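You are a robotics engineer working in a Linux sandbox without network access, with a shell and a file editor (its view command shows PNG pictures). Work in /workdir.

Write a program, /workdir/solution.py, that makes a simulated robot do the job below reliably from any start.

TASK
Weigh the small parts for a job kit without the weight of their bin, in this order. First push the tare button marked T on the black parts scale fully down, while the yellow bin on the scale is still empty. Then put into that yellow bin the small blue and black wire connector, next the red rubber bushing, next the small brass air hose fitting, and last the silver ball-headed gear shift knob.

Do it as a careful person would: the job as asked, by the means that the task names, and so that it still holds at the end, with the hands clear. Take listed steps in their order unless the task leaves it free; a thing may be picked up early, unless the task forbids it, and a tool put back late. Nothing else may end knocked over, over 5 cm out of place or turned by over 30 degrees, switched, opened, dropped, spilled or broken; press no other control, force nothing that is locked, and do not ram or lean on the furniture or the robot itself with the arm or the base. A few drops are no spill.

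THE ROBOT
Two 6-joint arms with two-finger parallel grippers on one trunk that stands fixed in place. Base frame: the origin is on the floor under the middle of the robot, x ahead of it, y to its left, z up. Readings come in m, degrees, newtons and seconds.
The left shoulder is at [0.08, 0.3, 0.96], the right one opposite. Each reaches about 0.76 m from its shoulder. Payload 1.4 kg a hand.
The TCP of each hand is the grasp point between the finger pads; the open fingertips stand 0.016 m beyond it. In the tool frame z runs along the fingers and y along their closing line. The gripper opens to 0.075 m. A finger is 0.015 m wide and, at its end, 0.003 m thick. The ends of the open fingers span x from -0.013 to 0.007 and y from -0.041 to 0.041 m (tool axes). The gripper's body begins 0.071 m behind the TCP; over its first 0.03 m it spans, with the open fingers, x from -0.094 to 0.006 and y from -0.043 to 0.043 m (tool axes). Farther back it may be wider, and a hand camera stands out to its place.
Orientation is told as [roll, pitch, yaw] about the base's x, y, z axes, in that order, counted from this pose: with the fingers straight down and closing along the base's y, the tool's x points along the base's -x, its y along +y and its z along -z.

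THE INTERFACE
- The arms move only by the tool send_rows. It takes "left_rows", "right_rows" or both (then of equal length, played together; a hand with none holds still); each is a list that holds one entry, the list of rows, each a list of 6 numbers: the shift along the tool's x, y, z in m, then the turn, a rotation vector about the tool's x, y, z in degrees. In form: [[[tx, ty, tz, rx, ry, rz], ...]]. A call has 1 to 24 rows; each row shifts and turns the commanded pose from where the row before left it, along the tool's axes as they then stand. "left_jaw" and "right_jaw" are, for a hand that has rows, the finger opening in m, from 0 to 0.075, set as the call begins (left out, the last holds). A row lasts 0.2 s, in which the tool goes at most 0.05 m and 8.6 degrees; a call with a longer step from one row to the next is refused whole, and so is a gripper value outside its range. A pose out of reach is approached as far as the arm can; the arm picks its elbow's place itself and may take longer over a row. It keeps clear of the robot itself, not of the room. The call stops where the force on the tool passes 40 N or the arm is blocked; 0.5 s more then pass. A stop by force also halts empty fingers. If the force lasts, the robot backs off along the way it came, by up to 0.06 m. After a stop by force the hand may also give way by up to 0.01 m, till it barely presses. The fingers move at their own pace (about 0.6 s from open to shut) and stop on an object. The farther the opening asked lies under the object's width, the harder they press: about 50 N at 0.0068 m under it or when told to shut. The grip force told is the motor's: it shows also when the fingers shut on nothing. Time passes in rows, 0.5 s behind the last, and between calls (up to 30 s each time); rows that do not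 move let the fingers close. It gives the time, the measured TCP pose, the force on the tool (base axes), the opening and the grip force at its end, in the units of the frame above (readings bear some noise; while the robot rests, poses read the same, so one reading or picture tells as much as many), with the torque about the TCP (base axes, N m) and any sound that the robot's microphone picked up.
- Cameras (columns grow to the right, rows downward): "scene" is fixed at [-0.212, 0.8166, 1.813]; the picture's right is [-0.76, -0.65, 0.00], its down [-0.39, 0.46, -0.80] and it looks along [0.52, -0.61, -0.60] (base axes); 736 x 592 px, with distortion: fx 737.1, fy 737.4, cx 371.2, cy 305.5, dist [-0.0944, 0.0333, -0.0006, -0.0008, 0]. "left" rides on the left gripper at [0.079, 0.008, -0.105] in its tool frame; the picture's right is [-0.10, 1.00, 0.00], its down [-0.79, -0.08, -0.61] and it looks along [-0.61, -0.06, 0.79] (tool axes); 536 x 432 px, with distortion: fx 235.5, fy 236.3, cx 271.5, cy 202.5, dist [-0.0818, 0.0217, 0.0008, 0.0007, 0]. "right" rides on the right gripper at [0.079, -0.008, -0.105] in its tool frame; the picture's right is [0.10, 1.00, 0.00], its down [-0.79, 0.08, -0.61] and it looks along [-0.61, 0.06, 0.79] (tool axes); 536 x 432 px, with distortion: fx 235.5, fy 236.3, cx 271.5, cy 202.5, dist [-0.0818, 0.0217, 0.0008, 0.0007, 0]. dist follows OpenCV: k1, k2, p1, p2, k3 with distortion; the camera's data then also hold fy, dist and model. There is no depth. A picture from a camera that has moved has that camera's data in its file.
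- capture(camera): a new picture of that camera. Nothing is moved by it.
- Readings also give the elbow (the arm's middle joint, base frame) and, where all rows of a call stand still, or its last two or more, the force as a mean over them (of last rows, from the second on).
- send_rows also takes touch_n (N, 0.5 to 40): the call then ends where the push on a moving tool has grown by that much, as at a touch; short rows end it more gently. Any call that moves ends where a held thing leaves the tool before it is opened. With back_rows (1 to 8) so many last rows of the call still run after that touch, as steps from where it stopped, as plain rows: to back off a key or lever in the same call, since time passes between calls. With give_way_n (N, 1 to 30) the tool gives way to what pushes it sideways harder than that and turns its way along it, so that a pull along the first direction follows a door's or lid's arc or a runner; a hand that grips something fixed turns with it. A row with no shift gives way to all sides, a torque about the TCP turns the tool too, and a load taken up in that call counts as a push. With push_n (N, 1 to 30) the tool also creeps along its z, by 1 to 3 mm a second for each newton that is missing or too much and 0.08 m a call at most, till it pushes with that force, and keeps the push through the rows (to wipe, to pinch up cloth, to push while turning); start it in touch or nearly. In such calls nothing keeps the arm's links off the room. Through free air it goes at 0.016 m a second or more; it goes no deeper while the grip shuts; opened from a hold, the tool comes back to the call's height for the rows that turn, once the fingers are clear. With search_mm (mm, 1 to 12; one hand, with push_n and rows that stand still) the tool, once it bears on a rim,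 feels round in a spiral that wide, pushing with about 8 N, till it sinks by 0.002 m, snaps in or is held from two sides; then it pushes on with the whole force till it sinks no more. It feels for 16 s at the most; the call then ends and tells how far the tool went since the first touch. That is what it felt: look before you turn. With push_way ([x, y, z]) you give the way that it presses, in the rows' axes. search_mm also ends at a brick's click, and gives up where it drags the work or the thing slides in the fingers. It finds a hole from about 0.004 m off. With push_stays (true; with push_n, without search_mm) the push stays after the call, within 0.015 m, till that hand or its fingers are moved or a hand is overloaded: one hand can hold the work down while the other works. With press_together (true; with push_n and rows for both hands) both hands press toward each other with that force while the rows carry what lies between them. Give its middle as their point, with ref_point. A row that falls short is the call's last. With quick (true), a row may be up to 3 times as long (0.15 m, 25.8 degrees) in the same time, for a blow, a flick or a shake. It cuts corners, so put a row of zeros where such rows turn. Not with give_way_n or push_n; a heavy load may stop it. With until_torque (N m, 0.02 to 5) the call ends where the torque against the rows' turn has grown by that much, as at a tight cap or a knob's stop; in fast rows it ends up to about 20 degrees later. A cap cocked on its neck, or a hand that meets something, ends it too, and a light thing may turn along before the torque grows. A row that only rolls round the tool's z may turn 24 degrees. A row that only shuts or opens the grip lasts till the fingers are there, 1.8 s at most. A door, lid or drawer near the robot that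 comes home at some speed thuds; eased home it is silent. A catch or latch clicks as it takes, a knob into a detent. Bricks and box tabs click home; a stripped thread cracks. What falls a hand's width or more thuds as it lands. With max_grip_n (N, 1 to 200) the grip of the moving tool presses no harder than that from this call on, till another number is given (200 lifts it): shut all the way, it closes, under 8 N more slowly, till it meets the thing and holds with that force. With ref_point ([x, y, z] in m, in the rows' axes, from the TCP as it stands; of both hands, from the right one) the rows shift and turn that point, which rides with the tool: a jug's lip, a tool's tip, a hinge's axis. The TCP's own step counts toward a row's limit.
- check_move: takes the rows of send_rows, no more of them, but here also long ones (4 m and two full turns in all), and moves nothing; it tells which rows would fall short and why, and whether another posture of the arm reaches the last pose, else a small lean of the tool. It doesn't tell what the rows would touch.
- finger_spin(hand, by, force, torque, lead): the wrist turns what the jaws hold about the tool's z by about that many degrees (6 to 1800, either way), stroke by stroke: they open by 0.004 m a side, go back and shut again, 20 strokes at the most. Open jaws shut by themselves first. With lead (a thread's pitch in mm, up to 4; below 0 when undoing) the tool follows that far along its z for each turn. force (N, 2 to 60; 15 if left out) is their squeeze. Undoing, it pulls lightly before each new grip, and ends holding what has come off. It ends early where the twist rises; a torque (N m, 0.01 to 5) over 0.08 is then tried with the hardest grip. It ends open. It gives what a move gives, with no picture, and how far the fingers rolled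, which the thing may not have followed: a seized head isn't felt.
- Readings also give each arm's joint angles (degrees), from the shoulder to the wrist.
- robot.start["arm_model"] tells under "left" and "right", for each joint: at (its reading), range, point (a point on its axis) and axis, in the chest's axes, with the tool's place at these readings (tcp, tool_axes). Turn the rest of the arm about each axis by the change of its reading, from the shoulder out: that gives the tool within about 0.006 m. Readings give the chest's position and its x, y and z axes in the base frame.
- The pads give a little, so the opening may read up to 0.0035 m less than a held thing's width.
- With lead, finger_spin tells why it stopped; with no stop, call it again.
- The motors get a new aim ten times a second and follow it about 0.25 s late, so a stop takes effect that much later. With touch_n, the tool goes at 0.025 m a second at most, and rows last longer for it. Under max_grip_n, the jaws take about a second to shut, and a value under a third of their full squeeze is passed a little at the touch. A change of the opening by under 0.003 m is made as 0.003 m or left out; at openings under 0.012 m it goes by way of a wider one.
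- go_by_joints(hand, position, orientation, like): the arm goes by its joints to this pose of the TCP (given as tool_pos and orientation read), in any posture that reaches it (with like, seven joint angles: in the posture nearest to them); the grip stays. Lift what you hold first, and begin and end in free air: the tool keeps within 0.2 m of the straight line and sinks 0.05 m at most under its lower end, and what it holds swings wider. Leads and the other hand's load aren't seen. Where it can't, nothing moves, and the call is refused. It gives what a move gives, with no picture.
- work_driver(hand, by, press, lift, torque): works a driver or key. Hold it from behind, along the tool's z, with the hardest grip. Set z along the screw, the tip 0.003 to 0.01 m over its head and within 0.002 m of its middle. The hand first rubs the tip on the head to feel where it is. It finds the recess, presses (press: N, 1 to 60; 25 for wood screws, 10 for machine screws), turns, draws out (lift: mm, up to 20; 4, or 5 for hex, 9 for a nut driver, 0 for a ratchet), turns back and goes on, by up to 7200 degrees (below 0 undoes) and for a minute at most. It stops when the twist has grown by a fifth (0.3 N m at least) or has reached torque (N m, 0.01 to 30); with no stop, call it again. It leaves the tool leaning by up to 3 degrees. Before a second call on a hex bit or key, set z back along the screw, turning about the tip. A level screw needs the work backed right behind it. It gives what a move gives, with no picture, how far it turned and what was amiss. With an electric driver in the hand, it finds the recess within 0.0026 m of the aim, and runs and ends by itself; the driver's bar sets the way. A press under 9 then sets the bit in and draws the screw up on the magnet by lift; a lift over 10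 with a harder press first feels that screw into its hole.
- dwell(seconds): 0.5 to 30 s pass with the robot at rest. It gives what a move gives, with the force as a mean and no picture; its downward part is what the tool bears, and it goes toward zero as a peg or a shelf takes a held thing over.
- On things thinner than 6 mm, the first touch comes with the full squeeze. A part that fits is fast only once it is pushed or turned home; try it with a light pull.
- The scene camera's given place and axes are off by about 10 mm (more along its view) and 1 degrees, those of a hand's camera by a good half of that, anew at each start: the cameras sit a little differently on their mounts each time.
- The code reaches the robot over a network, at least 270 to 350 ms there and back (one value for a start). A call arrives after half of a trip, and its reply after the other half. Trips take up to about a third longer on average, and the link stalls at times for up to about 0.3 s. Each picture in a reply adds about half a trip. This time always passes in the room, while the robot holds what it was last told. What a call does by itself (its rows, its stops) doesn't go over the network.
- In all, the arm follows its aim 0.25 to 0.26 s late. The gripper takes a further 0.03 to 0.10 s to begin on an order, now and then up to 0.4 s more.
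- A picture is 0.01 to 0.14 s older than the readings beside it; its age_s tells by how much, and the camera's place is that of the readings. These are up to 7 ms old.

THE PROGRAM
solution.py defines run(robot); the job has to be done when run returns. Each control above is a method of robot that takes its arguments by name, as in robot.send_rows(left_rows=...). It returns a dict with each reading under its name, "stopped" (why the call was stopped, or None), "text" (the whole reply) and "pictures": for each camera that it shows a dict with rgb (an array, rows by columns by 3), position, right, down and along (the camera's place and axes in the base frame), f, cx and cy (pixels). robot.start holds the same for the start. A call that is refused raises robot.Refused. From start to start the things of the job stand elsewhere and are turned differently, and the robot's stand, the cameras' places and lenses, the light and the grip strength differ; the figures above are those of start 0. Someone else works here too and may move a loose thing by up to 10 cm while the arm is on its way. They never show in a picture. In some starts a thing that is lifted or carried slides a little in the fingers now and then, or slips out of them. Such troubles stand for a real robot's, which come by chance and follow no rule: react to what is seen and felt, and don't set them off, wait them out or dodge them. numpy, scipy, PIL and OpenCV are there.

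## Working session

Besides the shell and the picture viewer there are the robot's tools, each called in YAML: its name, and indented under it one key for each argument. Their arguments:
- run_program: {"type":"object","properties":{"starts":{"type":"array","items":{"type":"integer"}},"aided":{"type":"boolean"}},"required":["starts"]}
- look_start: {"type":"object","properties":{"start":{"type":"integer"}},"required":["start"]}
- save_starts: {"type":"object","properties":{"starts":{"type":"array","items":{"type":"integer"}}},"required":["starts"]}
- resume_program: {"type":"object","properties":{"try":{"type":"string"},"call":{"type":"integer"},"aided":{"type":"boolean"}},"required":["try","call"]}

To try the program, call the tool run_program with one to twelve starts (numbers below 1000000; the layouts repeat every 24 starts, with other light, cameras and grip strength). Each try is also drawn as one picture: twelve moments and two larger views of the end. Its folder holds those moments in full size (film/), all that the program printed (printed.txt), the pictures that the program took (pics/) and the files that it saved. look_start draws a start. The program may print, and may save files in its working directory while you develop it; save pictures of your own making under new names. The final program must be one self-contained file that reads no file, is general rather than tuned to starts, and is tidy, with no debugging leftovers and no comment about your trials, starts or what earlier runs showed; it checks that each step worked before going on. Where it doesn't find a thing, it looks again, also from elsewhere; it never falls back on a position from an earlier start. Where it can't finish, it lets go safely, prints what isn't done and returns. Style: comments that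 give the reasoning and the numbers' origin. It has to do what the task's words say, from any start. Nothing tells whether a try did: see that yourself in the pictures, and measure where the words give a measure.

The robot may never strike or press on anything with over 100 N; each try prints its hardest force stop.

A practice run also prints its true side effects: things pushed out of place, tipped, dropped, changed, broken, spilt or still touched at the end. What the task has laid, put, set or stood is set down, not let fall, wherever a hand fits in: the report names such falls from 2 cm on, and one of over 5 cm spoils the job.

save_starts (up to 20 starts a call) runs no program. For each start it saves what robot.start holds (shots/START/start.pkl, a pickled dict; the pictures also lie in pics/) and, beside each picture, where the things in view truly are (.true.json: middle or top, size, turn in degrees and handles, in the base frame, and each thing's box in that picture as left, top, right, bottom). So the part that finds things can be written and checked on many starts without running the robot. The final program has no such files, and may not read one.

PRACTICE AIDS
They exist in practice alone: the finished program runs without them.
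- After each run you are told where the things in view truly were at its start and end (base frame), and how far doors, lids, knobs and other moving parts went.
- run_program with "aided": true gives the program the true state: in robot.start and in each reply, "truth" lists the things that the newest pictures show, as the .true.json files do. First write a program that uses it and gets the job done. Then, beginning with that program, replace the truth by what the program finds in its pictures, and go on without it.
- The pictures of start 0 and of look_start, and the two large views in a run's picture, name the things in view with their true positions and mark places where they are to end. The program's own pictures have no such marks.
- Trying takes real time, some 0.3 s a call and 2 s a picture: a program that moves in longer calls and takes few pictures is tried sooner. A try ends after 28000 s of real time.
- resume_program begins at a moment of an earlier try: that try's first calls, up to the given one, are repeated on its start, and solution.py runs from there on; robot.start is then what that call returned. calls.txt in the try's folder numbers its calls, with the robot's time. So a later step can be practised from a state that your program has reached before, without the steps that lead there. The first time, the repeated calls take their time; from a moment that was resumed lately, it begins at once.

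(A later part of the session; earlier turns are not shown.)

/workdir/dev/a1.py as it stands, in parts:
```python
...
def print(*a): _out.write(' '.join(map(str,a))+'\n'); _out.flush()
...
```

View /workdir/runs/024_start566308/film.png

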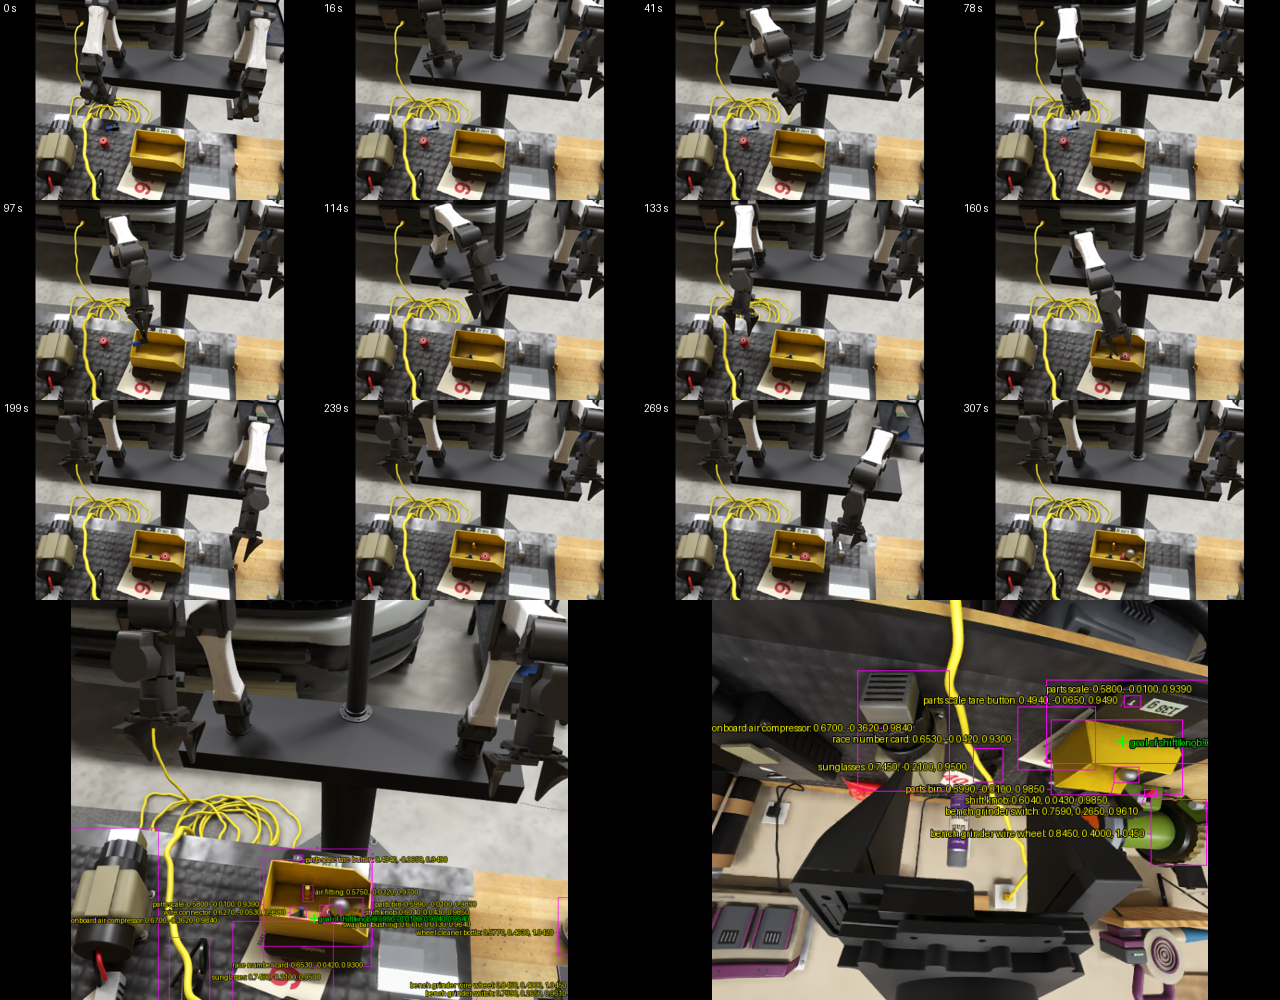

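```bash
cd /workdir; for s in 566308 300019 300032; do grep -A14 "LOCATE shift" runs/024_start$s/out.txt | grep "set down"; tail -4 runs/024_start$s/out.txt; ls runs/024_start$s/pics | tail -2; done; python - <<'E'
import glob,cv2,numpy as np
ims=[]
for s in (566308,300019,300032):
    f=sorted(glob.glob(f'/workdir/runs/024_start{s}/pics/*.png'))[-1]
    ims.append(cv2.resize(cv2.imread(f)[::-1,::-1],None,fx=1.2,fy=1.2))
cv2.imwrite('/workdir/pics/a.png',np.hstack(ims))
E
```

```text
  set down left h-79 t70 r2 room20 [6, 54, 38] yaw 105 tilt 41 fall 20
   change 3.11
     ft knob match 0.90 credit 0.31 [15, 47, 20] yaw 116 tilt 0
  seek shift knob [15, 47, 20] yaw 116 tilt 0 pic 30 truth [5, 53, 37] yaw 113 tilt 39
END 307.1 bin [0.599, -0.01, 0.985] -180.0
155_left.json
155_left.png
  set down left h-25 t39 r-36 room19 [-12, 54, 39] yaw 145 tilt 43 fall 21
   change 2.73
     ft knob match 0.87 credit 0.48 [-10, 45, 19] yaw 156 tilt 80
  seek shift knob [-10, 45, 19] yaw 156 tilt 80 pic 29 truth [-13, 53, 37] yaw 145 tilt 39
END 324.0 bin [0.598, 0.04, 0.985] -180.0
154_left.json
154_left.png
  set down left h-27 t54 r-39 room18 [0, 47, 38] yaw 118 tilt 42 fall 20
   change 3.55
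     ft knob match 0.95 credit 0.36 [-6, 42, 20] yaw 119 tilt 0
  seek shift knob [-6, 42, 20] yaw 119 tilt 0 pic 27 truth [-11, 45, 34] yaw 120 tilt 28
END 265.7 bin [0.648, 0.041, 0.985] 180.0
149_left.json
149_left.png
```

View /workdir/pics/a.png

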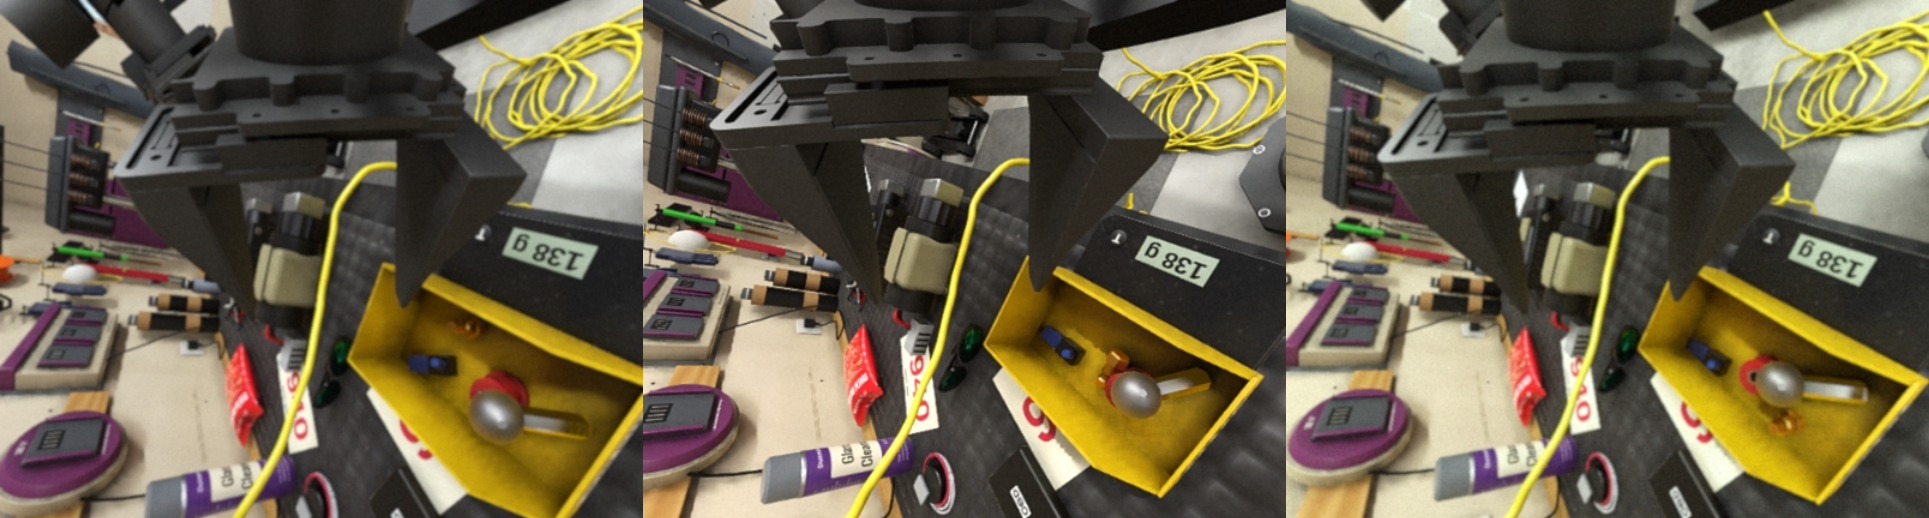

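```bash
cd /workdir; python - <<'E'
import random
random.seed(25)
for lay in (0,2,3,5,6,7,9,11,15,16,17,18): print(random.randrange(1000,41000)*24+lay,end=', ')
E
```

```text
616896, 48122, 360651, 503333, 768846, 90679, 426153, 78611, 505143, 912256, 691025, 175242, 
```

run_program:
  starts: [616896,48122,360651,503333,768846,90679,426153,78611,505143,912256,691025,175242]
  aided: true

```text
start 616896: the program ran to its end; ended at 350 s after 136 calls; force stops 0; side effects: none; picture: runs/025_start616896/film.png
truly, at the start (base frame, m): parts scale tare button middle [0.494, -0.015, 0.949], slid to -0.0 (shut 0.0, open 0.002); wire connector middle [0.49, -0.146, 0.947], turned -6.0 degrees; parts bin middle [0.598, 0.04, 0.986], turned 180.0 degrees; sway bar bushing middle [0.617, -0.146, 0.943], turned 3.0 degrees; air fitting middle [0.515, 0.384, 0.949], turned -102.0 degrees; shift knob middle [0.574, 0.192, 0.947], turned 102.0 degrees; onboard air compressor middle [0.67, -0.312, 0.984], turned -170.0 degrees; wheel cleaner bottle middle [0.577, 0.513, 1.042], turned -120.0 degrees; parts scale middle [0.58, 0.04, 0.939], turned -90.0 degrees
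truly, at the end (base frame, m): parts scale tare button middle [0.494, -0.015, 0.949], slid to -0.0 (shut 0.0, open 0.002); wire connector middle [0.6, -0.001, 0.968], turned -1.0 degrees; parts bin middle [0.598, 0.04, 0.985], turned -180.0 degrees; sway bar bushing middle [0.615, 0.05, 0.964], turned 26.0 degrees; air fitting middle [0.593, 0.075, 0.97], turned -118.0 degrees; shift knob middle [0.606, 0.089, 0.968], turned 158.0 degrees; onboard air compressor middle [0.67, -0.312, 0.984], turned -170.0 degrees; wheel cleaner bottle middle [0.577, 0.513, 1.042], turned -120.0 degrees; parts scale middle [0.58, 0.04, 0.939], turned -90.0 degrees; bench grinder switch middle [0.759, 0.315, 0.961], turned to -0.0 degrees (shut 0.0, open 50.0); sunglasses middle [0.745, -0.16, 0.95], turned -180.0 degrees; race number card middle [0.653, 0.008, 0.93], its own corners [[0.539, -0.044, 0.931], [0.735, -0.086, 0.93], [0.766, 0.06, 0.93], [0.571, 0.102, 0.93]], 100% lying open; compressor bracket middle [0.689, -0.594, 0.974], turned -165.0 degrees
truly, parts that move: parts scale tare button slides from 0 (shut) to 2 (open) mm: -0 at the start, -0 to 2 on the way, -0 at the end; bench grinder switch turns from 0 (shut) to 50 (open) degrees: -0 at the start, -0 to -0 on the way, -0 at the end; bench grinder stone turns from 0 (shut) to 360 (open) degrees: 0 at the start, 0 to 0 on the way, 0 at the end; bench grinder wire wheel turns from 0 (shut) to 360 (open) degrees: 0 at the start, 0 to 0 on the way, 0 at the end; bench vise jaw slides from 0 (shut) to 90 (open) mm: 30 at the start, 30 to 30 on the way, 30 at the end; bench vise screw handle turns from -1800 (shut) to 3600 (open) degrees: -0 at the start, -0 to -0 on the way, -0 at the end

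start 48122: the program ran to its end; ended at 310 s after 130 calls; force stops 0; side effects: none; picture: runs/025_start48122/film.png
truly, at the start (base frame, m): parts scale tare button middle [0.544, -0.015, 0.949], slid to -0.0 (shut 0.0, open 0.002); wire connector middle [0.599, -0.203, 0.947], turned 169.0 degrees; parts bin middle [0.648, 0.04, 0.986], turned 180.0 degrees; sway bar bushing middle [0.562, -0.117, 0.943], turned -106.0 degrees; air fitting middle [0.63, 0.209, 0.949], turned 134.0 degrees; shift knob middle [0.558, 0.198, 0.947], turned 69.0 degrees; onboard air compressor middle [0.72, -0.312, 0.984], turned -170.0 degrees; wheel cleaner bottle middle [0.627, 0.513, 1.042], turned -120.0 degrees; parts scale middle [0.63, 0.04, 0.939], turned -90.0 degrees; vacuum floor nozzle middle [0.744, 0.218, 0.673], turned -90.0 degrees; shop vacuum switch middle [0.632, 0.025, 0.677], turned to -0.0 degrees (shut 0.0, open 50.0); race number card middle [0.703, 0.008, 0.93], its own corners [[0.589, -0.044, 0.931], [0.785, -0.086, 0.93], [0.816, 0.06, 0.93], [0.621, 0.103, 0.93]], 100% lying open; sunglasses middle [0.795, -0.16, 0.95], turned -180.0 degrees
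truly, at the end (base frame, m): parts scale tare button middle [0.544, -0.015, 0.949], slid to -0.0 (shut 0.0, open 0.002); wire connector middle [0.664, 0.016, 0.968], turned -169.0 degrees; parts bin middle [0.647, 0.039, 0.985], turned 180.0 degrees; sway bar bushing middle [0.666, 0.048, 0.964], turned -109.0 degrees; air fitting middle [0.674, 0.085, 0.97], turned 126.0 degrees; shift knob middle [0.65, 0.082, 0.968], turned 57.0 degrees; onboard air compressor middle [0.72, -0.312, 0.984], turned -170.0 degrees; wheel cleaner bottle middle [0.627, 0.513, 1.042], turned -120.0 degrees; parts scale middle [0.63, 0.04, 0.939], turned -90.0 degrees; bench grinder switch middle [0.809, 0.315, 0.961], turned to -0.0 degrees (shut 0.0, open 50.0); sunglasses middle [0.795, -0.16, 0.95], turned -180.0 degrees; race number card middle [0.703, 0.008, 0.93], its own corners [[0.589, -0.044, 0.931], [0.785, -0.086, 0.93], [0.816, 0.06, 0.93], [0.621, 0.103, 0.93]], 100% lying open
truly, parts that move: parts scale tare button slides from 0 (shut) to 2 (open) mm: -0 at the start, -0 to 2 on the way, -0 at the end; shop vacuum switch turns from 0 (shut) to 50 (open) degrees: -0 at the start, -0 to -0 on the way, -0 at the end; bench grinder switch turns from 0 (shut) to 50 (open) degrees: -0 at the start, -0 to -0 on the way, -0 at the end; bench grinder stone turns from 0 (shut) to 360 (open) degrees: 0 at the start, 0 to 0 on the way, 0 at the end; bench grinder wire wheel turns from 0 (shut) to 360 (open) degrees: 0 at the start, 0 to 0 on the way, 0 at the end

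start 360651: the program ran to its end; ended at 359 s after 154 calls; force stops 0; side effects: shift knob was let fall 3 cm into its place; picture: runs/025_start360651/film.png
truly, at the start (base frame, m): parts scale tare button middle [0.544, -0.165, 0.949], slid to -0.0 (shut 0.0, open 0.002); wire connector middle [0.586, -0.305, 0.947], turned 121.0 degrees; parts bin middle [0.648, -0.11, 0.986], turned 180.0 degrees; sway bar bushing middle [0.685, -0.326, 0.943], turned 128.0 degrees; air fitting middle [0.616, 0.201, 0.949], turned 133.0 degrees; shift knob middle [0.71, 0.053, 0.947], turned 7.0 degrees; wheel cleaner bottle middle [0.627, 0.363, 1.042], turned -120.0 degrees; parts scale middle [0.63, -0.11, 0.939], turned -90.0 degrees; bench vise screw handle middle [0.461, 0.62, 0.94], turned to -0.0 degrees (shut -1800.0, open 3600.0); race number card middle [0.703, -0.142, 0.93], its own corners [[0.589, -0.194, 0.931], [0.785, -0.236, 0.93], [0.816, -0.09, 0.93], [0.621, -0.047, 0.93]], 100% lying open; onboard air compressor middle [0.72, -0.462, 0.984], turned -170.0 degrees; shop vacuum switch middle [0.632, -0.125, 0.677], turned to -0.0 degrees (shut 0.0, open 50.0); sunglasses middle [0.795, -0.31, 0.95], turned -180.0 degrees; bench grinder switch middle [0.809, 0.165, 0.961], turned to -0.0 degrees (shut 0.0, open 50.0)
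truly, at the end (base frame, m): parts scale tare button middle [0.544, -0.165, 0.949], slid to -0.0 (shut 0.0, open 0.002); wire connector middle [0.678, -0.15, 0.968], turned 132.0 degrees; parts bin middle [0.65, -0.11, 0.985], turned -179.0 degrees; sway bar bushing middle [0.669, -0.084, 0.964], turned 156.0 degrees; air fitting middle [0.649, -0.047, 0.97], turned 12.0 degrees; shift knob middle [0.652, -0.065, 0.97], turned 30.0 degrees; wheel cleaner bottle middle [0.627, 0.363, 1.042], turned -120.0 degrees; parts scale middle [0.63, -0.11, 0.939], turned -90.0 degrees; onboard air compressor middle [0.72, -0.462, 0.984], turned -170.0 degrees; race number card middle [0.703, -0.142, 0.93], its own corners [[0.589, -0.194, 0.931], [0.785, -0.236, 0.93], [0.816, -0.09, 0.93], [0.621, -0.047, 0.93]], 100% lying open; sunglasses middle [0.795, -0.31, 0.95], turned -180.0 degrees; bench grinder switch middle [0.809, 0.165, 0.961], turned to -0.0 degrees (shut 0.0, open 50.0)
truly, parts that move: parts scale tare button slides from 0 (shut) to 2 (open) mm: -0 at the start, -0 to 2 on the way, -0 at the end; bench vise screw handle turns from -1800 (shut) to 3600 (open) degrees: -0 at the start, -0 to -0 on the way, -0 at the end; shop vacuum switch turns from 0 (shut) to 50 (open) degrees: -0 at the start, -0 to -0 on the way, -0 at the end; bench grinder switch turns from 0 (shut) to 50 (open) degrees: -0 at the start, -0 to -0 on the way, -0 at the end; bench vise jaw slides from 0 (shut) to 90 (open) mm: 30 at the start, 30 to 30 on the way, 30 at the end; bench grinder stone turns from 0 (shut) to 360 (open) degrees: 0 at the start, 0 to 0 on the way, 0 at the end; bench grinder wire wheel turns from 0 (shut) to 360 (open) degrees: 0 at the start, 0 to 0 on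 the way, 0 at the end

start 503333: the program ran to its end; ended at 653 s after 254 calls; force stops 0; side effects: shift knob was let fall 4 cm into its place; picture: runs/025_start503333/film.png
truly, at the start (base frame, m): parts scale tare button middle [0.544, -0.115, 0.949], slid to -0.0 (shut 0.0, open 0.002); wire connector middle [0.541, -0.208, 0.947], turned -35.0 degrees; parts bin middle [0.648, -0.06, 0.986], turned 180.0 degrees; sway bar bushing middle [0.646, -0.275, 0.943], turned 42.0 degrees; air fitting middle [0.587, 0.184, 0.949], turned -125.0 degrees; shift knob middle [0.701, 0.081, 0.947], turned 43.0 degrees; wheel cleaner bottle middle [0.627, 0.413, 1.042], turned -120.0 degrees; parts scale middle [0.63, -0.06, 0.939], turned -90.0 degrees; onboard air compressor middle [0.72, -0.412, 0.984], turned -170.0 degrees; race number card middle [0.703, -0.092, 0.93], its own corners [[0.589, -0.144, 0.931], [0.785, -0.186, 0.93], [0.816, -0.04, 0.93], [0.621, 0.003, 0.93]], 100% lying open; shop vacuum switch middle [0.632, -0.075, 0.677], turned to -0.0 degrees (shut 0.0, open 50.0); sunglasses middle [0.795, -0.26, 0.95], turned -180.0 degrees; bench grinder switch middle [0.809, 0.215, 0.961], turned to -0.0 degrees (shut 0.0, open 50.0); vacuum floor nozzle middle [0.744, 0.118, 0.673], turned -90.0 degrees
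truly, at the end (base frame, m): parts scale tare button middle [0.544, -0.115, 0.949], slid to -0.0 (shut 0.0, open 0.002); wire connector middle [0.652, -0.088, 0.968], turned -50.0 degrees; parts bin middle [0.648, -0.06, 0.985], turned 180.0 degrees; sway bar bushing middle [0.667, -0.043, 0.964], turned 80.0 degrees; air fitting middle [0.677, -0.004, 0.97], turned 152.0 degrees; shift knob middle [0.737, 0.069, 0.945], turned 104.0 degrees; onboard air compressor middle [0.72, -0.412, 0.984], turned -170.0 degrees; parts scale middle [0.63, -0.06, 0.939], turned -90.0 degrees; race number card middle [0.703, -0.092, 0.93], its own corners [[0.589, -0.144, 0.931], [0.785, -0.186, 0.93], [0.816, -0.04, 0.93], [0.621, 0.003, 0.93]], 100% lying open; sunglasses middle [0.795, -0.26, 0.95], turned -180.0 degrees; bench grinder switch middle [0.809, 0.215, 0.961], turned to -0.0 degrees (shut 0.0, open 50.0)
truly, parts that move: parts scale tare button slides from 0 (shut) to 2 (open) mm: -0 at the start, -0 to 2 on the way, -0 at the end; shop vacuum switch turns from 0 (shut) to 50 (open) degrees: -0 at the start, -0 to -0 on the way, -0 at the end; bench grinder switch turns from 0 (shut) to 50 (open) degrees: -0 at the start, -0 to -0 on the way, -0 at the end; bench vise jaw slides from 0 (shut) to 90 (open) mm: 30 at the start, 30 to 30 on the way, 30 at the end; bench vise screw handle turns from -1800 (shut) to 3600 (open) degrees: -0 at the start, -0 to -0 on the way, -0 at the end; bench grinder stone turns from 0 (shut) to 360 (open) degrees: 0 at the start, 0 to 0 on the way, 0 at the end; bench grinder wire wheel turns from 0 (shut) to 360 (open) degrees: 0 at the start, 0 to 0 on the way, 0 at the end
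Stopped, because the shift knob could not be gripped and carried. Not done: putting the shift knob in.

start 768846: the program ran to its end; ended at 297 s after 120 calls; force stops 0; side effects: none; picture: runs/025_start768846/film.png
truly, at the start (base frame, m): parts scale tare button middle [0.494, -0.015, 0.949], slid to -0.0 (shut 0.0, open 0.002); wire connector middle [0.511, -0.141, 0.947], turned -57.0 degrees; parts bin middle [0.598, 0.04, 0.986], turned 180.0 degrees; sway bar bushing middle [0.58, -0.168, 0.943], turned 127.0 degrees; air fitting middle [0.6, 0.196, 0.949], turned -31.0 degrees; shift knob middle [0.519, 0.195, 0.947], turned 100.0 degrees; onboard air compressor middle [0.67, -0.312, 0.984], turned -170.0 degrees; wheel cleaner bottle middle [0.577, 0.513, 1.042], turned -120.0 degrees; parts scale middle [0.58, 0.04, 0.939], turned -90.0 degrees; shop vacuum switch middle [0.582, 0.025, 0.677], turned to -0.0 degrees (shut 0.0, open 50.0); vacuum floor nozzle middle [0.694, 0.218, 0.673], turned -90.0 degrees
truly, at the end (base frame, m): parts scale tare button middle [0.494, -0.015, 0.949], slid to -0.0 (shut 0.0, open 0.002); wire connector middle [0.605, -0.01, 0.968], turned 24.0 degrees; parts bin middle [0.599, 0.039, 0.985], turned -180.0 degrees; sway bar bushing middle [0.615, 0.048, 0.964], turned 150.0 degrees; air fitting middle [0.607, 0.071, 0.959], turned -84.0 degrees; shift knob middle [0.606, 0.107, 0.966], turned 171.0 degrees; onboard air compressor middle [0.67, -0.312, 0.984], turned -170.0 degrees; wheel cleaner bottle middle [0.577, 0.513, 1.042], turned -120.0 degrees; parts scale middle [0.58, 0.04, 0.939], turned -90.0 degrees; bench grinder switch middle [0.759, 0.315, 0.961], turned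 to -0.0 degrees (shut 0.0, open 50.0); sunglasses middle [0.745, -0.16, 0.95], turned -180.0 degrees; race number card middle [0.653, 0.008, 0.93], its own corners [[0.539, -0.044, 0.931], [0.735, -0.086, 0.93], [0.766, 0.06, 0.93], [0.571, 0.103, 0.93]], 100% lying open; compressor bracket middle [0.689, -0.594, 0.974], turned -165.0 degrees; bench grinder stone middle [0.845, 0.18, 1.045], turned to 0.0 degrees (shut 0.0, open 360.0)
truly, parts that move: parts scale tare button slides from 0 (shut) to 2 (open) mm: -0 at the start, -0 to 2 on the way, -0 at the end; shop vacuum switch turns from 0 (shut) to 50 (open) degrees: -0 at the start, -0 to -0 on the way, -0 at the end; bench grinder switch turns from 0 (shut) to 50 (open) degrees: -0 at the start, -0 to -0 on the way, -0 at the end; bench grinder stone turns from 0 (shut) to 360 (open) degrees: 0 at the start, 0 to 0 on the way, 0 at the end; bench grinder wire wheel turns from 0 (shut) to 360 (open) degrees: 0 at the start, 0 to 0 on the way, 0 at the end

start 90679: the program ran to its end; ended at 290 s after 120 calls; force stops 0; side effects: none; picture: runs/025_start90679/film.png
truly, at the start (base frame, m): parts scale tare button middle [0.494, -0.115, 0.949], slid to -0.0 (shut 0.0, open 0.002); wire connector middle [0.531, -0.265, 0.947], turned 78.0 degrees; parts bin middle [0.598, -0.06, 0.986], turned 180.0 degrees; sway bar bushing middle [0.591, -0.216, 0.943], turned 101.0 degrees; air fitting middle [0.634, 0.228, 0.949], turned 17.0 degrees; shift knob middle [0.627, 0.091, 0.947], turned 26.0 degrees; wheel cleaner bottle middle [0.577, 0.413, 1.042], turned -120.0 degrees; parts scale middle [0.58, -0.06, 0.939], turned -90.0 degrees; onboard air compressor middle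 [0.67, -0.412, 0.984], turned -170.0 degrees; bench vise screw handle middle [0.411, 0.67, 0.94], turned to -0.0 degrees (shut -1800.0, open 3600.0); race number card middle [0.653, -0.092, 0.93], its own corners [[0.539, -0.144, 0.931], [0.735, -0.186, 0.93], [0.766, -0.04, 0.93], [0.571, 0.003, 0.93]], 100% lying open; shop vacuum switch middle [0.582, -0.075, 0.677], turned to -0.0 degrees (shut 0.0, open 50.0); bench vise jaw middle [0.5, 0.67, 1.014], slid to 0.03 (shut 0.0, open 0.09); sunglasses middle [0.745, -0.26, 0.95], turned -180.0 degrees
truly, at the end (base frame, m): parts scale tare button middle [0.494, -0.115, 0.949], slid to -0.0 (shut 0.0, open 0.002); wire connector middle [0.599, -0.111, 0.968], turned 55.0 degrees; parts bin middle [0.598, -0.06, 0.985], turned -180.0 degrees; sway bar bushing middle [0.612, -0.036, 0.964], turned 120.0 degrees; air fitting middle [0.62, -0.001, 0.97], turned -57.0 degrees; shift knob middle [0.583, -0.025, 0.968], turned 60.0 degrees; wheel cleaner bottle middle [0.577, 0.413, 1.042], turned -120.0 degrees; onboard air compressor middle [0.67, -0.412, 0.984], turned -170.0 degrees; parts scale middle [0.58, -0.06, 0.939], turned -90.0 degrees; race number card middle [0.653, -0.092, 0.93], its own corners [[0.539, -0.144, 0.931], [0.735, -0.186, 0.93], [0.766, -0.04, 0.93], [0.571, 0.003, 0.93]], 100% lying open; sunglasses middle [0.745, -0.26, 0.95], turned -180.0 degrees; bench grinder switch middle [0.759, 0.215, 0.961], turned to -0.0 degrees (shut 0.0, open 50.0); bench vise jaw middle [0.5, 0.67, 1.014], slid to 0.03 (shut 0.0, open 0.09); bench vise screw handle middle [0.411, 0.67, 0.94], turned to -0.0 degrees (shut -1800.0, open 3600.0); bench grinder wire wheel middle [0.845, 0.35, 1.045], turned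 to 0.0 degrees (shut 0.0, open 360.0)
truly, parts that move: parts scale tare button slides from 0 (shut) to 2 (open) mm: -0 at the start, -0 to 2 on the way, -0 at the end; bench vise screw handle turns from -1800 (shut) to 3600 (open) degrees: -0 at the start, -0 to -0 on the way, -0 at the end; shop vacuum switch turns from 0 (shut) to 50 (open) degrees: -0 at the start, -0 to -0 on the way, -0 at the end; bench vise jaw slides from 0 (shut) to 90 (open) mm: 30 at the start, 30 to 30 on the way, 30 at the end; bench grinder switch turns from 0 (shut) to 50 (open) degrees: -0 at the start, -0 to -0 on the way, -0 at the end; bench grinder wire wheel turns from 0 (shut) to 360 (open) degrees: 0 at the start, 0 to 0 on the way, 0 at the end; bench grinder stone turns from 0 (shut) to 360 (open) degrees: 0 at the start, 0 to 0 on the way, 0 at the end

start 426153: the program ran to its end; ended at 283 s after 123 calls; force stops 0; side effects: none; picture: runs/025_start426153/film.png
truly, at the start (base frame, m): parts scale tare button middle [0.544, -0.065, 0.949], slid to -0.0 (shut 0.0, open 0.002); wire connector middle [0.569, -0.198, 0.947], turned -167.0 degrees; parts bin middle [0.648, -0.01, 0.986], turned 180.0 degrees; sway bar bushing middle [0.651, -0.169, 0.943], turned 167.0 degrees; air fitting middle [0.616, 0.297, 0.949], turned -88.0 degrees; shift knob middle [0.618, 0.15, 0.947], turned 71.0 degrees; wheel cleaner bottle middle [0.627, 0.463, 1.042], turned -120.0 degrees; onboard air compressor middle [0.72, -0.362, 0.984], turned -170.0 degrees; parts scale middle [0.63, -0.01, 0.939], turned -90.0 degrees; race number card middle [0.703, -0.042, 0.93], its own corners [[0.589, -0.094, 0.931], [0.785, -0.136, 0.93], [0.816,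 0.01, 0.93], [0.621, 0.053, 0.93]], 100% lying open; sunglasses middle [0.795, -0.21, 0.95], turned -180.0 degrees; shop vacuum switch middle [0.632, -0.025, 0.677], turned to -0.0 degrees (shut 0.0, open 50.0); bench grinder switch middle [0.809, 0.265, 0.961], turned to -0.0 degrees (shut 0.0, open 50.0); vacuum floor nozzle middle [0.744, 0.168, 0.673], turned -90.0 degrees; bench vise screw handle middle [0.461, 0.72, 0.94], turned to -0.0 degrees (shut -1800.0, open 3600.0)
truly, at the end (base frame, m): parts scale tare button middle [0.544, -0.065, 0.949], slid to -0.0 (shut 0.0, open 0.002); wire connector middle [0.661, -0.046, 0.968], turned -41.0 degrees; parts bin middle [0.645, -0.011, 0.985], turned 179.0 degrees; sway bar bushing middle [0.663, -0.014, 0.97], turned 163.0 degrees; air fitting middle [0.669, 0.042, 0.97], turned -156.0 degrees; shift knob middle [0.621, 0.028, 0.966], turned 109.0 degrees; wheel cleaner bottle middle [0.627, 0.463, 1.042], turned -120.0 degrees; onboard air compressor middle [0.72, -0.362, 0.984], turned -170.0 degrees; parts scale middle [0.63, -0.01, 0.939], turned -90.0 degrees; bench grinder switch middle [0.809, 0.265, 0.961], turned to -0.0 degrees (shut 0.0, open 50.0); sunglasses middle [0.795, -0.21, 0.95], turned -180.0 degrees; race number card middle [0.703, -0.042, 0.93], its own corners [[0.589, -0.094, 0.931], [0.785, -0.136, 0.93], [0.816, 0.01, 0.93], [0.621, 0.053, 0.93]], 100% lying open
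truly, parts that move: parts scale tare button slides from 0 (shut) to 2 (open) mm: -0 at the start, -0 to 2 on the way, -0 at the end; shop vacuum switch turns from 0 (shut) to 50 (open) degrees: -0 at the start, -0 to -0 on the way, -0 at the end; bench grinder switch turns from 0 (shut) to 50 (open) degrees: -0 at the start, -0 to -0 on the way, -0 at the end; bench vise screw handle turns from -1800 (shut) to 3600 (open) degrees: -0 at the start, -0 to -0 on the way, -0 at the end; bench grinder stone turns from 0 (shut) to 360 (open) degrees: 0 at the start, 0 to 0 on the way, 0 at the end; bench grinder wire wheel turns from 0 (shut) to 360 (open) degrees: 0 at the start, 0 to 0 on the way, 0 at the end; bench vise jaw slides from 0 (shut) to 90 (open) mm: 30 at the start, 30 to 30 on the way, 30 at the end

start 78611: the program ran to its end; ended at 306 s after 122 calls; force stops 0; side effects: none; picture: runs/025_start78611/film.png
truly, at the start (base frame, m): parts scale tare button middle [0.494, -0.065, 0.949], slid to -0.0 (shut 0.0, open 0.002); wire connector middle [0.528, -0.179, 0.947], turned -69.0 degrees; parts bin middle [0.598, -0.01, 0.986], turned 180.0 degrees; sway bar bushing middle [0.619, -0.188, 0.943], turned 148.0 degrees; air fitting middle [0.521, 0.324, 0.949], turned -127.0 degrees; shift knob middle [0.53, 0.161, 0.947], turned 22.0 degrees; wheel cleaner bottle middle [0.577, 0.463, 1.042], turned -120.0 degrees; onboard air compressor middle [0.67, -0.362, 0.984], turned -170.0 degrees; parts scale middle [0.58, -0.01, 0.939], turned -90.0 degrees; bench vise screw handle middle [0.411, 0.72, 0.94], turned to -0.0 degrees (shut -1800.0, open 3600.0); race number card middle [0.653, -0.042, 0.93], its own corners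 [[0.539, -0.094, 0.931], [0.735, -0.136, 0.93], [0.766, 0.01, 0.93], [0.571, 0.053, 0.93]], 100% lying open
truly, at the end (base frame, m): parts scale tare button middle [0.494, -0.065, 0.949], slid to -0.0 (shut 0.0, open 0.002); wire connector middle [0.589, -0.034, 0.968], turned -41.0 degrees; parts bin middle [0.598, -0.01, 0.985], turned -180.0 degrees; sway bar bushing middle [0.613, 0.011, 0.964], turned -177.0 degrees; air fitting middle [0.626, -0.071, 0.97], turned -135.0 degrees; shift knob middle [0.595, 0.035, 0.968], turned 38.0 degrees; wheel cleaner bottle middle [0.577, 0.463, 1.042], turned -120.0 degrees; onboard air compressor middle [0.67, -0.362, 0.984], turned -170.0 degrees; bench grinder switch middle [0.759, 0.265, 0.961], turned to -0.0 degrees (shut 0.0, open 50.0); parts scale middle [0.58, -0.01, 0.939], turned -90.0 degrees; sunglasses middle [0.745, -0.21, 0.95], turned -180.0 degrees; race number card middle [0.653, -0.042, 0.93], its own corners [[0.539, -0.094, 0.931], [0.735, -0.136, 0.93], [0.766, 0.01, 0.93], [0.571, 0.053, 0.93]], 100% lying open; bench vise jaw middle [0.5, 0.72, 1.014], slid to 0.03 (shut 0.0, open 0.09); bench grinder wire wheel middle [0.845, 0.4, 1.045], turned to 0.0 degrees (shut 0.0, open 360.0)
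truly, parts that move: parts scale tare button slides from 0 (shut) to 2 (open) mm: -0 at the start, -0 to 2 on the way, -0 at the end; bench vise screw handle turns from -1800 (shut) to 3600 (open) degrees: -0 at the start, -0 to -0 on the way, -0 at the end; bench grinder switch turns from 0 (shut) to 50 (open) degrees: -0 at the start, -0 to -0 on the way, -0 at the end; bench vise jaw slides from 0 (shut) to 90 (open) mm: 30 at the start, 30 to 30 on the way, 30 at the end; bench grinder wire wheel turns from 0 (shut) to 360 (open) degrees: 0 at the start, 0 to 0 on the way, 0 at the end; bench grinder stone turns from 0 (shut) to 360 (open) degrees: 0 at the start, 0 to 0 on the way, 0 at the end; shop vacuum switch turns from 0 (shut) to 50 (open) degrees: -0 at the start, -0 to -0 on the way, -0 at the end

start 505143: the program ran to its end; ended at 306 s after 120 calls; force stops 0; side effects: none; picture: runs/025_start505143/film.png
truly, at the start (base frame, m): parts scale tare button middle [0.494, -0.015, 0.949], slid to -0.0 (shut 0.0, open 0.002); wire connector middle [0.539, -0.183, 0.947], turned 71.0 degrees; parts bin middle [0.598, 0.04, 0.986], turned 180.0 degrees; sway bar bushing middle [0.595, -0.151, 0.943], turned -117.0 degrees; air fitting middle [0.532, 0.365, 0.949], turned -108.0 degrees; shift knob middle [0.498, 0.194, 0.947], turned -173.0 degrees; onboard air compressor middle [0.67, -0.312, 0.984], turned -170.0 degrees; wheel cleaner bottle middle [0.577, 0.513, 1.042], turned -120.0 degrees; parts scale middle [0.58, 0.04, 0.939], turned -90.0 degrees; shop vacuum switch middle [0.582, 0.025, 0.677], turned to -0.0 degrees (shut 0.0, open 50.0); vacuum floor nozzle middle [0.694, 0.218, 0.673], turned -90.0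 degrees
truly, at the end (base frame, m): parts scale tare button middle [0.494, -0.015, 0.949], slid to -0.0 (shut 0.0, open 0.002); wire connector middle [0.605, -0.007, 0.968], turned 50.0 degrees; parts bin middle [0.598, 0.04, 0.985], turned -180.0 degrees; sway bar bushing middle [0.614, 0.065, 0.964], turned -96.0 degrees; air fitting middle [0.579, 0.023, 0.97], turned -130.0 degrees; shift knob middle [0.596, 0.102, 0.965], turned 172.0 degrees; onboard air compressor middle [0.67, -0.312, 0.984], turned -170.0 degrees; wheel cleaner bottle middle [0.577, 0.513, 1.042], turned -120.0 degrees; parts scale middle [0.58, 0.04, 0.939], turned -90.0 degrees; bench grinder switch middle [0.759, 0.315, 0.961], turned to -0.0 degrees (shut 0.0, open 50.0); sunglasses middle [0.745, -0.16, 0.95], turned -180.0 degrees; race number card middle [0.653, 0.008, 0.93], its own corners [[0.539, -0.044, 0.931], [0.735, -0.086, 0.93], [0.766, 0.06, 0.93], [0.571, 0.103, 0.93]], 100% lying open; compressor bracket middle [0.689, -0.594, 0.974], turned -165.0 degrees; bench grinder stone middle [0.845, 0.18, 1.045], turned to 0.0 degrees (shut 0.0, open 360.0)
truly, parts that move: parts scale tare button slides from 0 (shut) to 2 (open) mm: -0 at the start, -0 to 2 on the way, -0 at the end; shop vacuum switch turns from 0 (shut) to 50 (open) degrees: -0 at the start, -0 to -0 on the way, -0 at the end; bench grinder switch turns from 0 (shut) to 50 (open) degrees: -0 at the start, -0 to -0 on the way, -0 at the end; bench grinder stone turns from 0 (shut) to 360 (open) degrees: 0 at the start, 0 to 0 on the way, 0 at the end; bench grinder wire wheel turns from 0 (shut) to 360 (open) degrees: 0 at the start, 0 to 0 on the way, 0 at the end; bench vise jaw slides from 0 (shut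) to 90 (open) mm: 30 at the start, 30 to 30 on the way, 30 at the end

start 912256: the program ran to its end; ended at 495 s after 205 calls; force stops 0; side effects: shift knob was dropped, not set down; shift knob was let fall 6 cm into its place; picture: runs/025_start912256/film.png
truly, at the start (base frame, m): parts scale tare button middle [0.544, -0.115, 0.949], slid to -0.0 (shut 0.0, open 0.002); wire connector middle [0.548, -0.188, 0.947], turned 79.0 degrees; parts bin middle [0.648, -0.06, 0.986], turned 180.0 degrees; sway bar bushing middle [0.581, -0.26, 0.943], turned -4.0 degrees; air fitting middle [0.621, 0.214, 0.949], turned -32.0 degrees; shift knob middle [0.697, 0.096, 0.947], turned -79.0 degrees; wheel cleaner bottle middle [0.627, 0.413, 1.042], turned -120.0 degrees; onboard air compressor middle [0.72, -0.412, 0.984], turned -170.0 degrees; parts scale middle [0.63, -0.06, 0.939], turned -90.0 degrees; race number card middle [0.703, -0.092, 0.93], its own corners [[0.589, -0.144, 0.931], [0.785, -0.186, 0.93], [0.816, -0.04, 0.93], [0.621, 0.003, 0.93]], 100% lying open; bench vise screw handle middle [0.461, 0.67, 0.94], turned to -0.0 degrees (shut -1800.0, open 3600.0); shop vacuum switch middle [0.632, -0.075, 0.677], turned to -0.0 degrees (shut 0.0, open 50.0); sunglasses middle [0.795, -0.26, 0.95], turned -180.0 degrees; bench vise jaw middle [0.55, 0.67, 1.014], slid to 0.03 (shut 0.0, open 0.09); bench grinder switch middle [0.809, 0.215, 0.961], turned to -0.0 degrees (shut 0.0, open 50.0); vacuum floor nozzle middle [0.744, 0.118, 0.673], turned -90.0 degrees
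truly, at the end (base frame, m): parts scale tare button middle [0.544, -0.115, 0.949], slid to -0.0 (shut 0.0, open 0.002); wire connector middle [0.659, -0.107, 0.968], turned 64.0 degrees; parts bin middle [0.648, -0.06, 0.985], turned 180.0 degrees; sway bar bushing middle [0.668, -0.026, 0.964], turned 21.0 degrees; air fitting middle [0.654, 0.012, 0.97], turned -84.0 degrees; shift knob middle [0.703, 0.119, 0.941], turned -112.0 degrees; wheel cleaner bottle middle [0.627, 0.413, 1.042], turned -120.0 degrees; onboard air compressor middle [0.72, -0.412, 0.984], turned -170.0 degrees; parts scale middle [0.63, -0.06, 0.939], turned -90.0 degrees; race number card middle [0.703, -0.092, 0.93], its own corners [[0.589, -0.144, 0.931], [0.785, -0.186, 0.93], [0.816, -0.04, 0.93], [0.621, 0.003, 0.93]], 100% lying open; sunglasses middle [0.795, -0.26, 0.95], turned -180.0 degrees; bench vise jaw middle [0.55, 0.67, 1.014], slid to 0.03 (shut 0.0, open 0.09); bench vise screw handle middle [0.461, 0.67, 0.94], turned to -0.0 degrees (shut -1800.0, open 3600.0); bench grinder switch middle [0.809, 0.215, 0.961], turned to -0.0 degrees (shut 0.0, open 50.0)
truly, parts that move: parts scale tare button slides from 0 (shut) to 2 (open) mm: -0 at the start, -0 to 2 on the way, -0 at the end; bench vise screw handle turns from -1800 (shut) to 3600 (open) degrees: -0 at the start, -0 to -0 on the way, -0 at the end; shop vacuum switch turns from 0 (shut) to 50 (open) degrees: -0 at the start, -0 to -0 on the way, -0 at the end; bench vise jaw slides from 0 (shut) to 90 (open) mm: 30 at the start, 30 to 30 on the way, 30 at the end; bench grinder switch turns from 0 (shut) to 50 (open) degrees: -0 at the start, -0 to -0 on the way, -0 at the end; bench grinder stone turns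 from 0 (shut) to 360 (open) degrees: 0 at the start, 0 to 0 on the way, 0 at the end; bench grinder wire wheel turns from 0 (shut) to 360 (open) degrees: 0 at the start, 0 to 0 on the way, 0 at the end
Stopped, because the shift knob could not be gripped and carried. Not done: putting the shift knob in.

start 691025: the program ran to its end; ended at 292 s after 121 calls; force stops 0; side effects: none; picture: runs/025_start691025/film.png
truly, at the start (base frame, m): parts scale tare button middle [0.494, -0.015, 0.949], slid to -0.0 (shut 0.0, open 0.002); wire connector middle [0.533, -0.128, 0.947], turned -104.0 degrees; parts bin middle [0.598, 0.04, 0.986], turned 180.0 degrees; sway bar bushing middle [0.623, -0.164, 0.943], turned -127.0 degrees; air fitting middle [0.483, 0.298, 0.949], turned -112.0 degrees; shift knob middle [0.661, 0.182, 0.947], turned 114.0 degrees; onboard air compressor middle [0.67, -0.312, 0.984], turned -170.0 degrees; wheel cleaner bottle middle [0.577, 0.513, 1.042], turned -120.0 degrees; parts scale middle [0.58, 0.04, 0.939], turned -90.0 degrees; vacuum floor nozzle middle [0.694, 0.218, 0.673], turned -90.0 degrees
truly, at the end (base frame, m): parts scale tare button middle [0.494, -0.015, 0.949], slid to -0.0 (shut 0.0, open 0.002); wire connector middle [0.622, -0.012, 0.968], turned -2.0 degrees; parts bin middle [0.598, 0.04, 0.985], turned -180.0 degrees; sway bar bushing middle [0.618, 0.032, 0.964], turned -112.0 degrees; air fitting middle [0.621, 0.064, 0.959], turned -66.0 degrees; shift knob middle [0.594, 0.089, 0.968], turned 163.0 degrees; onboard air compressor middle [0.67, -0.312, 0.984], turned -170.0 degrees; wheel cleaner bottle middle [0.577, 0.513, 1.042], turned -120.0 degrees; parts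 scale middle [0.58, 0.04, 0.939], turned -90.0 degrees; bench grinder switch middle [0.759, 0.315, 0.961], turned to -0.0 degrees (shut 0.0, open 50.0); sunglasses middle [0.745, -0.16, 0.95], turned -180.0 degrees; race number card middle [0.653, 0.008, 0.93], its own corners [[0.539, -0.044, 0.931], [0.735, -0.086, 0.93], [0.766, 0.06, 0.93], [0.571, 0.103, 0.93]], 100% lying open; compressor bracket middle [0.689, -0.594, 0.974], turned -165.0 degrees; bench grinder stone middle [0.845, 0.18, 1.045], turned to 0.0 degrees (shut 0.0, open 360.0)
truly, parts that move: parts scale tare button slides from 0 (shut) to 2 (open) mm: -0 at the start, -0 to 2 on the way, -0 at the end; bench grinder switch turns from 0 (shut) to 50 (open) degrees: -0 at the start, -0 to -0 on the way, -0 at the end; bench grinder stone turns from 0 (shut) to 360 (open) degrees: 0 at the start, 0 to 0 on the way, 0 at the end; shop vacuum switch turns from 0 (shut) to 50 (open) degrees: -0 at the start, -0 to -0 on the way, -0 at the end; bench grinder wire wheel turns from 0 (shut) to 360 (open) degrees: 0 at the start, 0 to 0 on the way, 0 at the end

start 175242: the program ran to its end; ended at 303 s after 120 calls; force stops 0; side effects: none; picture: runs/025_start175242/film.png
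truly, at the start (base frame, m): parts scale tare button middle [0.444, -0.065, 0.949], slid to -0.0 (shut 0.0, open 0.002); wire connector middle [0.497, -0.236, 0.947], turned 82.0 degrees; parts bin middle [0.548, -0.01, 0.986], turned 180.0 degrees; sway bar bushing middle [0.578, -0.184, 0.943], turned 180.0 degrees; air fitting middle [0.587, 0.283, 0.949], turned -45.0 degrees; shift knob middle [0.585, 0.131, 0.947], turned 102.0 degrees; wheel cleaner bottle middle [0.527, 0.463, 1.042], turned -120.0 degrees; onboard air compressor middle [0.62, -0.362, 0.984], turned -170.0 degrees; parts scale middle [0.53, -0.01, 0.939], turned -90.0 degrees; race number card middle [0.603, -0.042, 0.93], its own corners [[0.489, -0.094, 0.931], [0.685, -0.136, 0.93], [0.716, 0.01, 0.93], [0.521, 0.053, 0.93]], 100% lying open; sunglasses middle [0.695, -0.21, 0.95], turned -180.0 degrees; bench grinder switch middle [0.709, 0.265, 0.961], turned to -0.0 degrees (shut 0.0, open 50.0); shop vacuum switch middle [0.532, -0.025, 0.677], turned to -0.0 degrees (shut 0.0, open 50.0); vacuum floor nozzle middle [0.644, 0.168, 0.673], turned -90.0 degrees
truly, at the end (base frame, m): parts scale tare button middle [0.444, -0.065, 0.949], slid to -0.0 (shut 0.0, open 0.002); wire connector middle [0.543, -0.059, 0.968], turned 79.0 degrees; parts bin middle [0.548, -0.01, 0.985], turned -180.0 degrees; sway bar bushing middle [0.562, -0.006, 0.964], turned -160.0 degrees; air fitting middle [0.561, 0.036, 0.97], turned -134.0 degrees; shift knob middle [0.518, 0.023, 0.968], turned 109.0 degrees; wheel cleaner bottle middle [0.527, 0.463, 1.042], turned -120.0 degrees; onboard air compressor middle [0.62, -0.362, 0.984], turned -170.0 degrees; bench grinder switch middle [0.709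, 0.265, 0.961], turned to -0.0 degrees (shut 0.0, open 50.0); sunglasses middle [0.695, -0.21, 0.95], turned -180.0 degrees; parts scale middle [0.53, -0.01, 0.939], turned -90.0 degrees; race number card middle [0.603, -0.042, 0.93], its own corners [[0.489, -0.094, 0.931], [0.685, -0.136, 0.93], [0.716, 0.01, 0.93], [0.521, 0.053, 0.93]], 100% lying open; bench grinder wire wheel middle [0.795, 0.4, 1.045], turned to 0.0 degrees (shut 0.0, open 360.0); bench grinder stone middle [0.795, 0.13, 1.045], turned to 0.0 degrees (shut 0.0, open 360.0); compressor bracket middle [0.639, -0.644, 0.974], turned -165.0 degrees
truly, parts that move: parts scale tare button slides from 0 (shut) to 2 (open) mm: -0 at the start, -0 to 2 on the way, -0 at the end; bench grinder switch turns from 0 (shut) to 50 (open) degrees: -0 at the start, -0 to -0 on the way, -0 at the end; shop vacuum switch turns from 0 (shut) to 50 (open) degrees: -0 at the start, -0 to -0 on the way, -0 at the end; bench grinder wire wheel turns from 0 (shut) to 360 (open) degrees: 0 at the start, 0 to 0 on the way, 0 at the end; bench grinder stone turns from 0 (shut) to 360 (open) degrees: 0 at the start, 0 to 0 on the way, 0 at the end; bench vise jaw slides from 0 (shut) to 90 (open) mm: 30 at the start, 30 to 30 on the way, 30 at the end
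```

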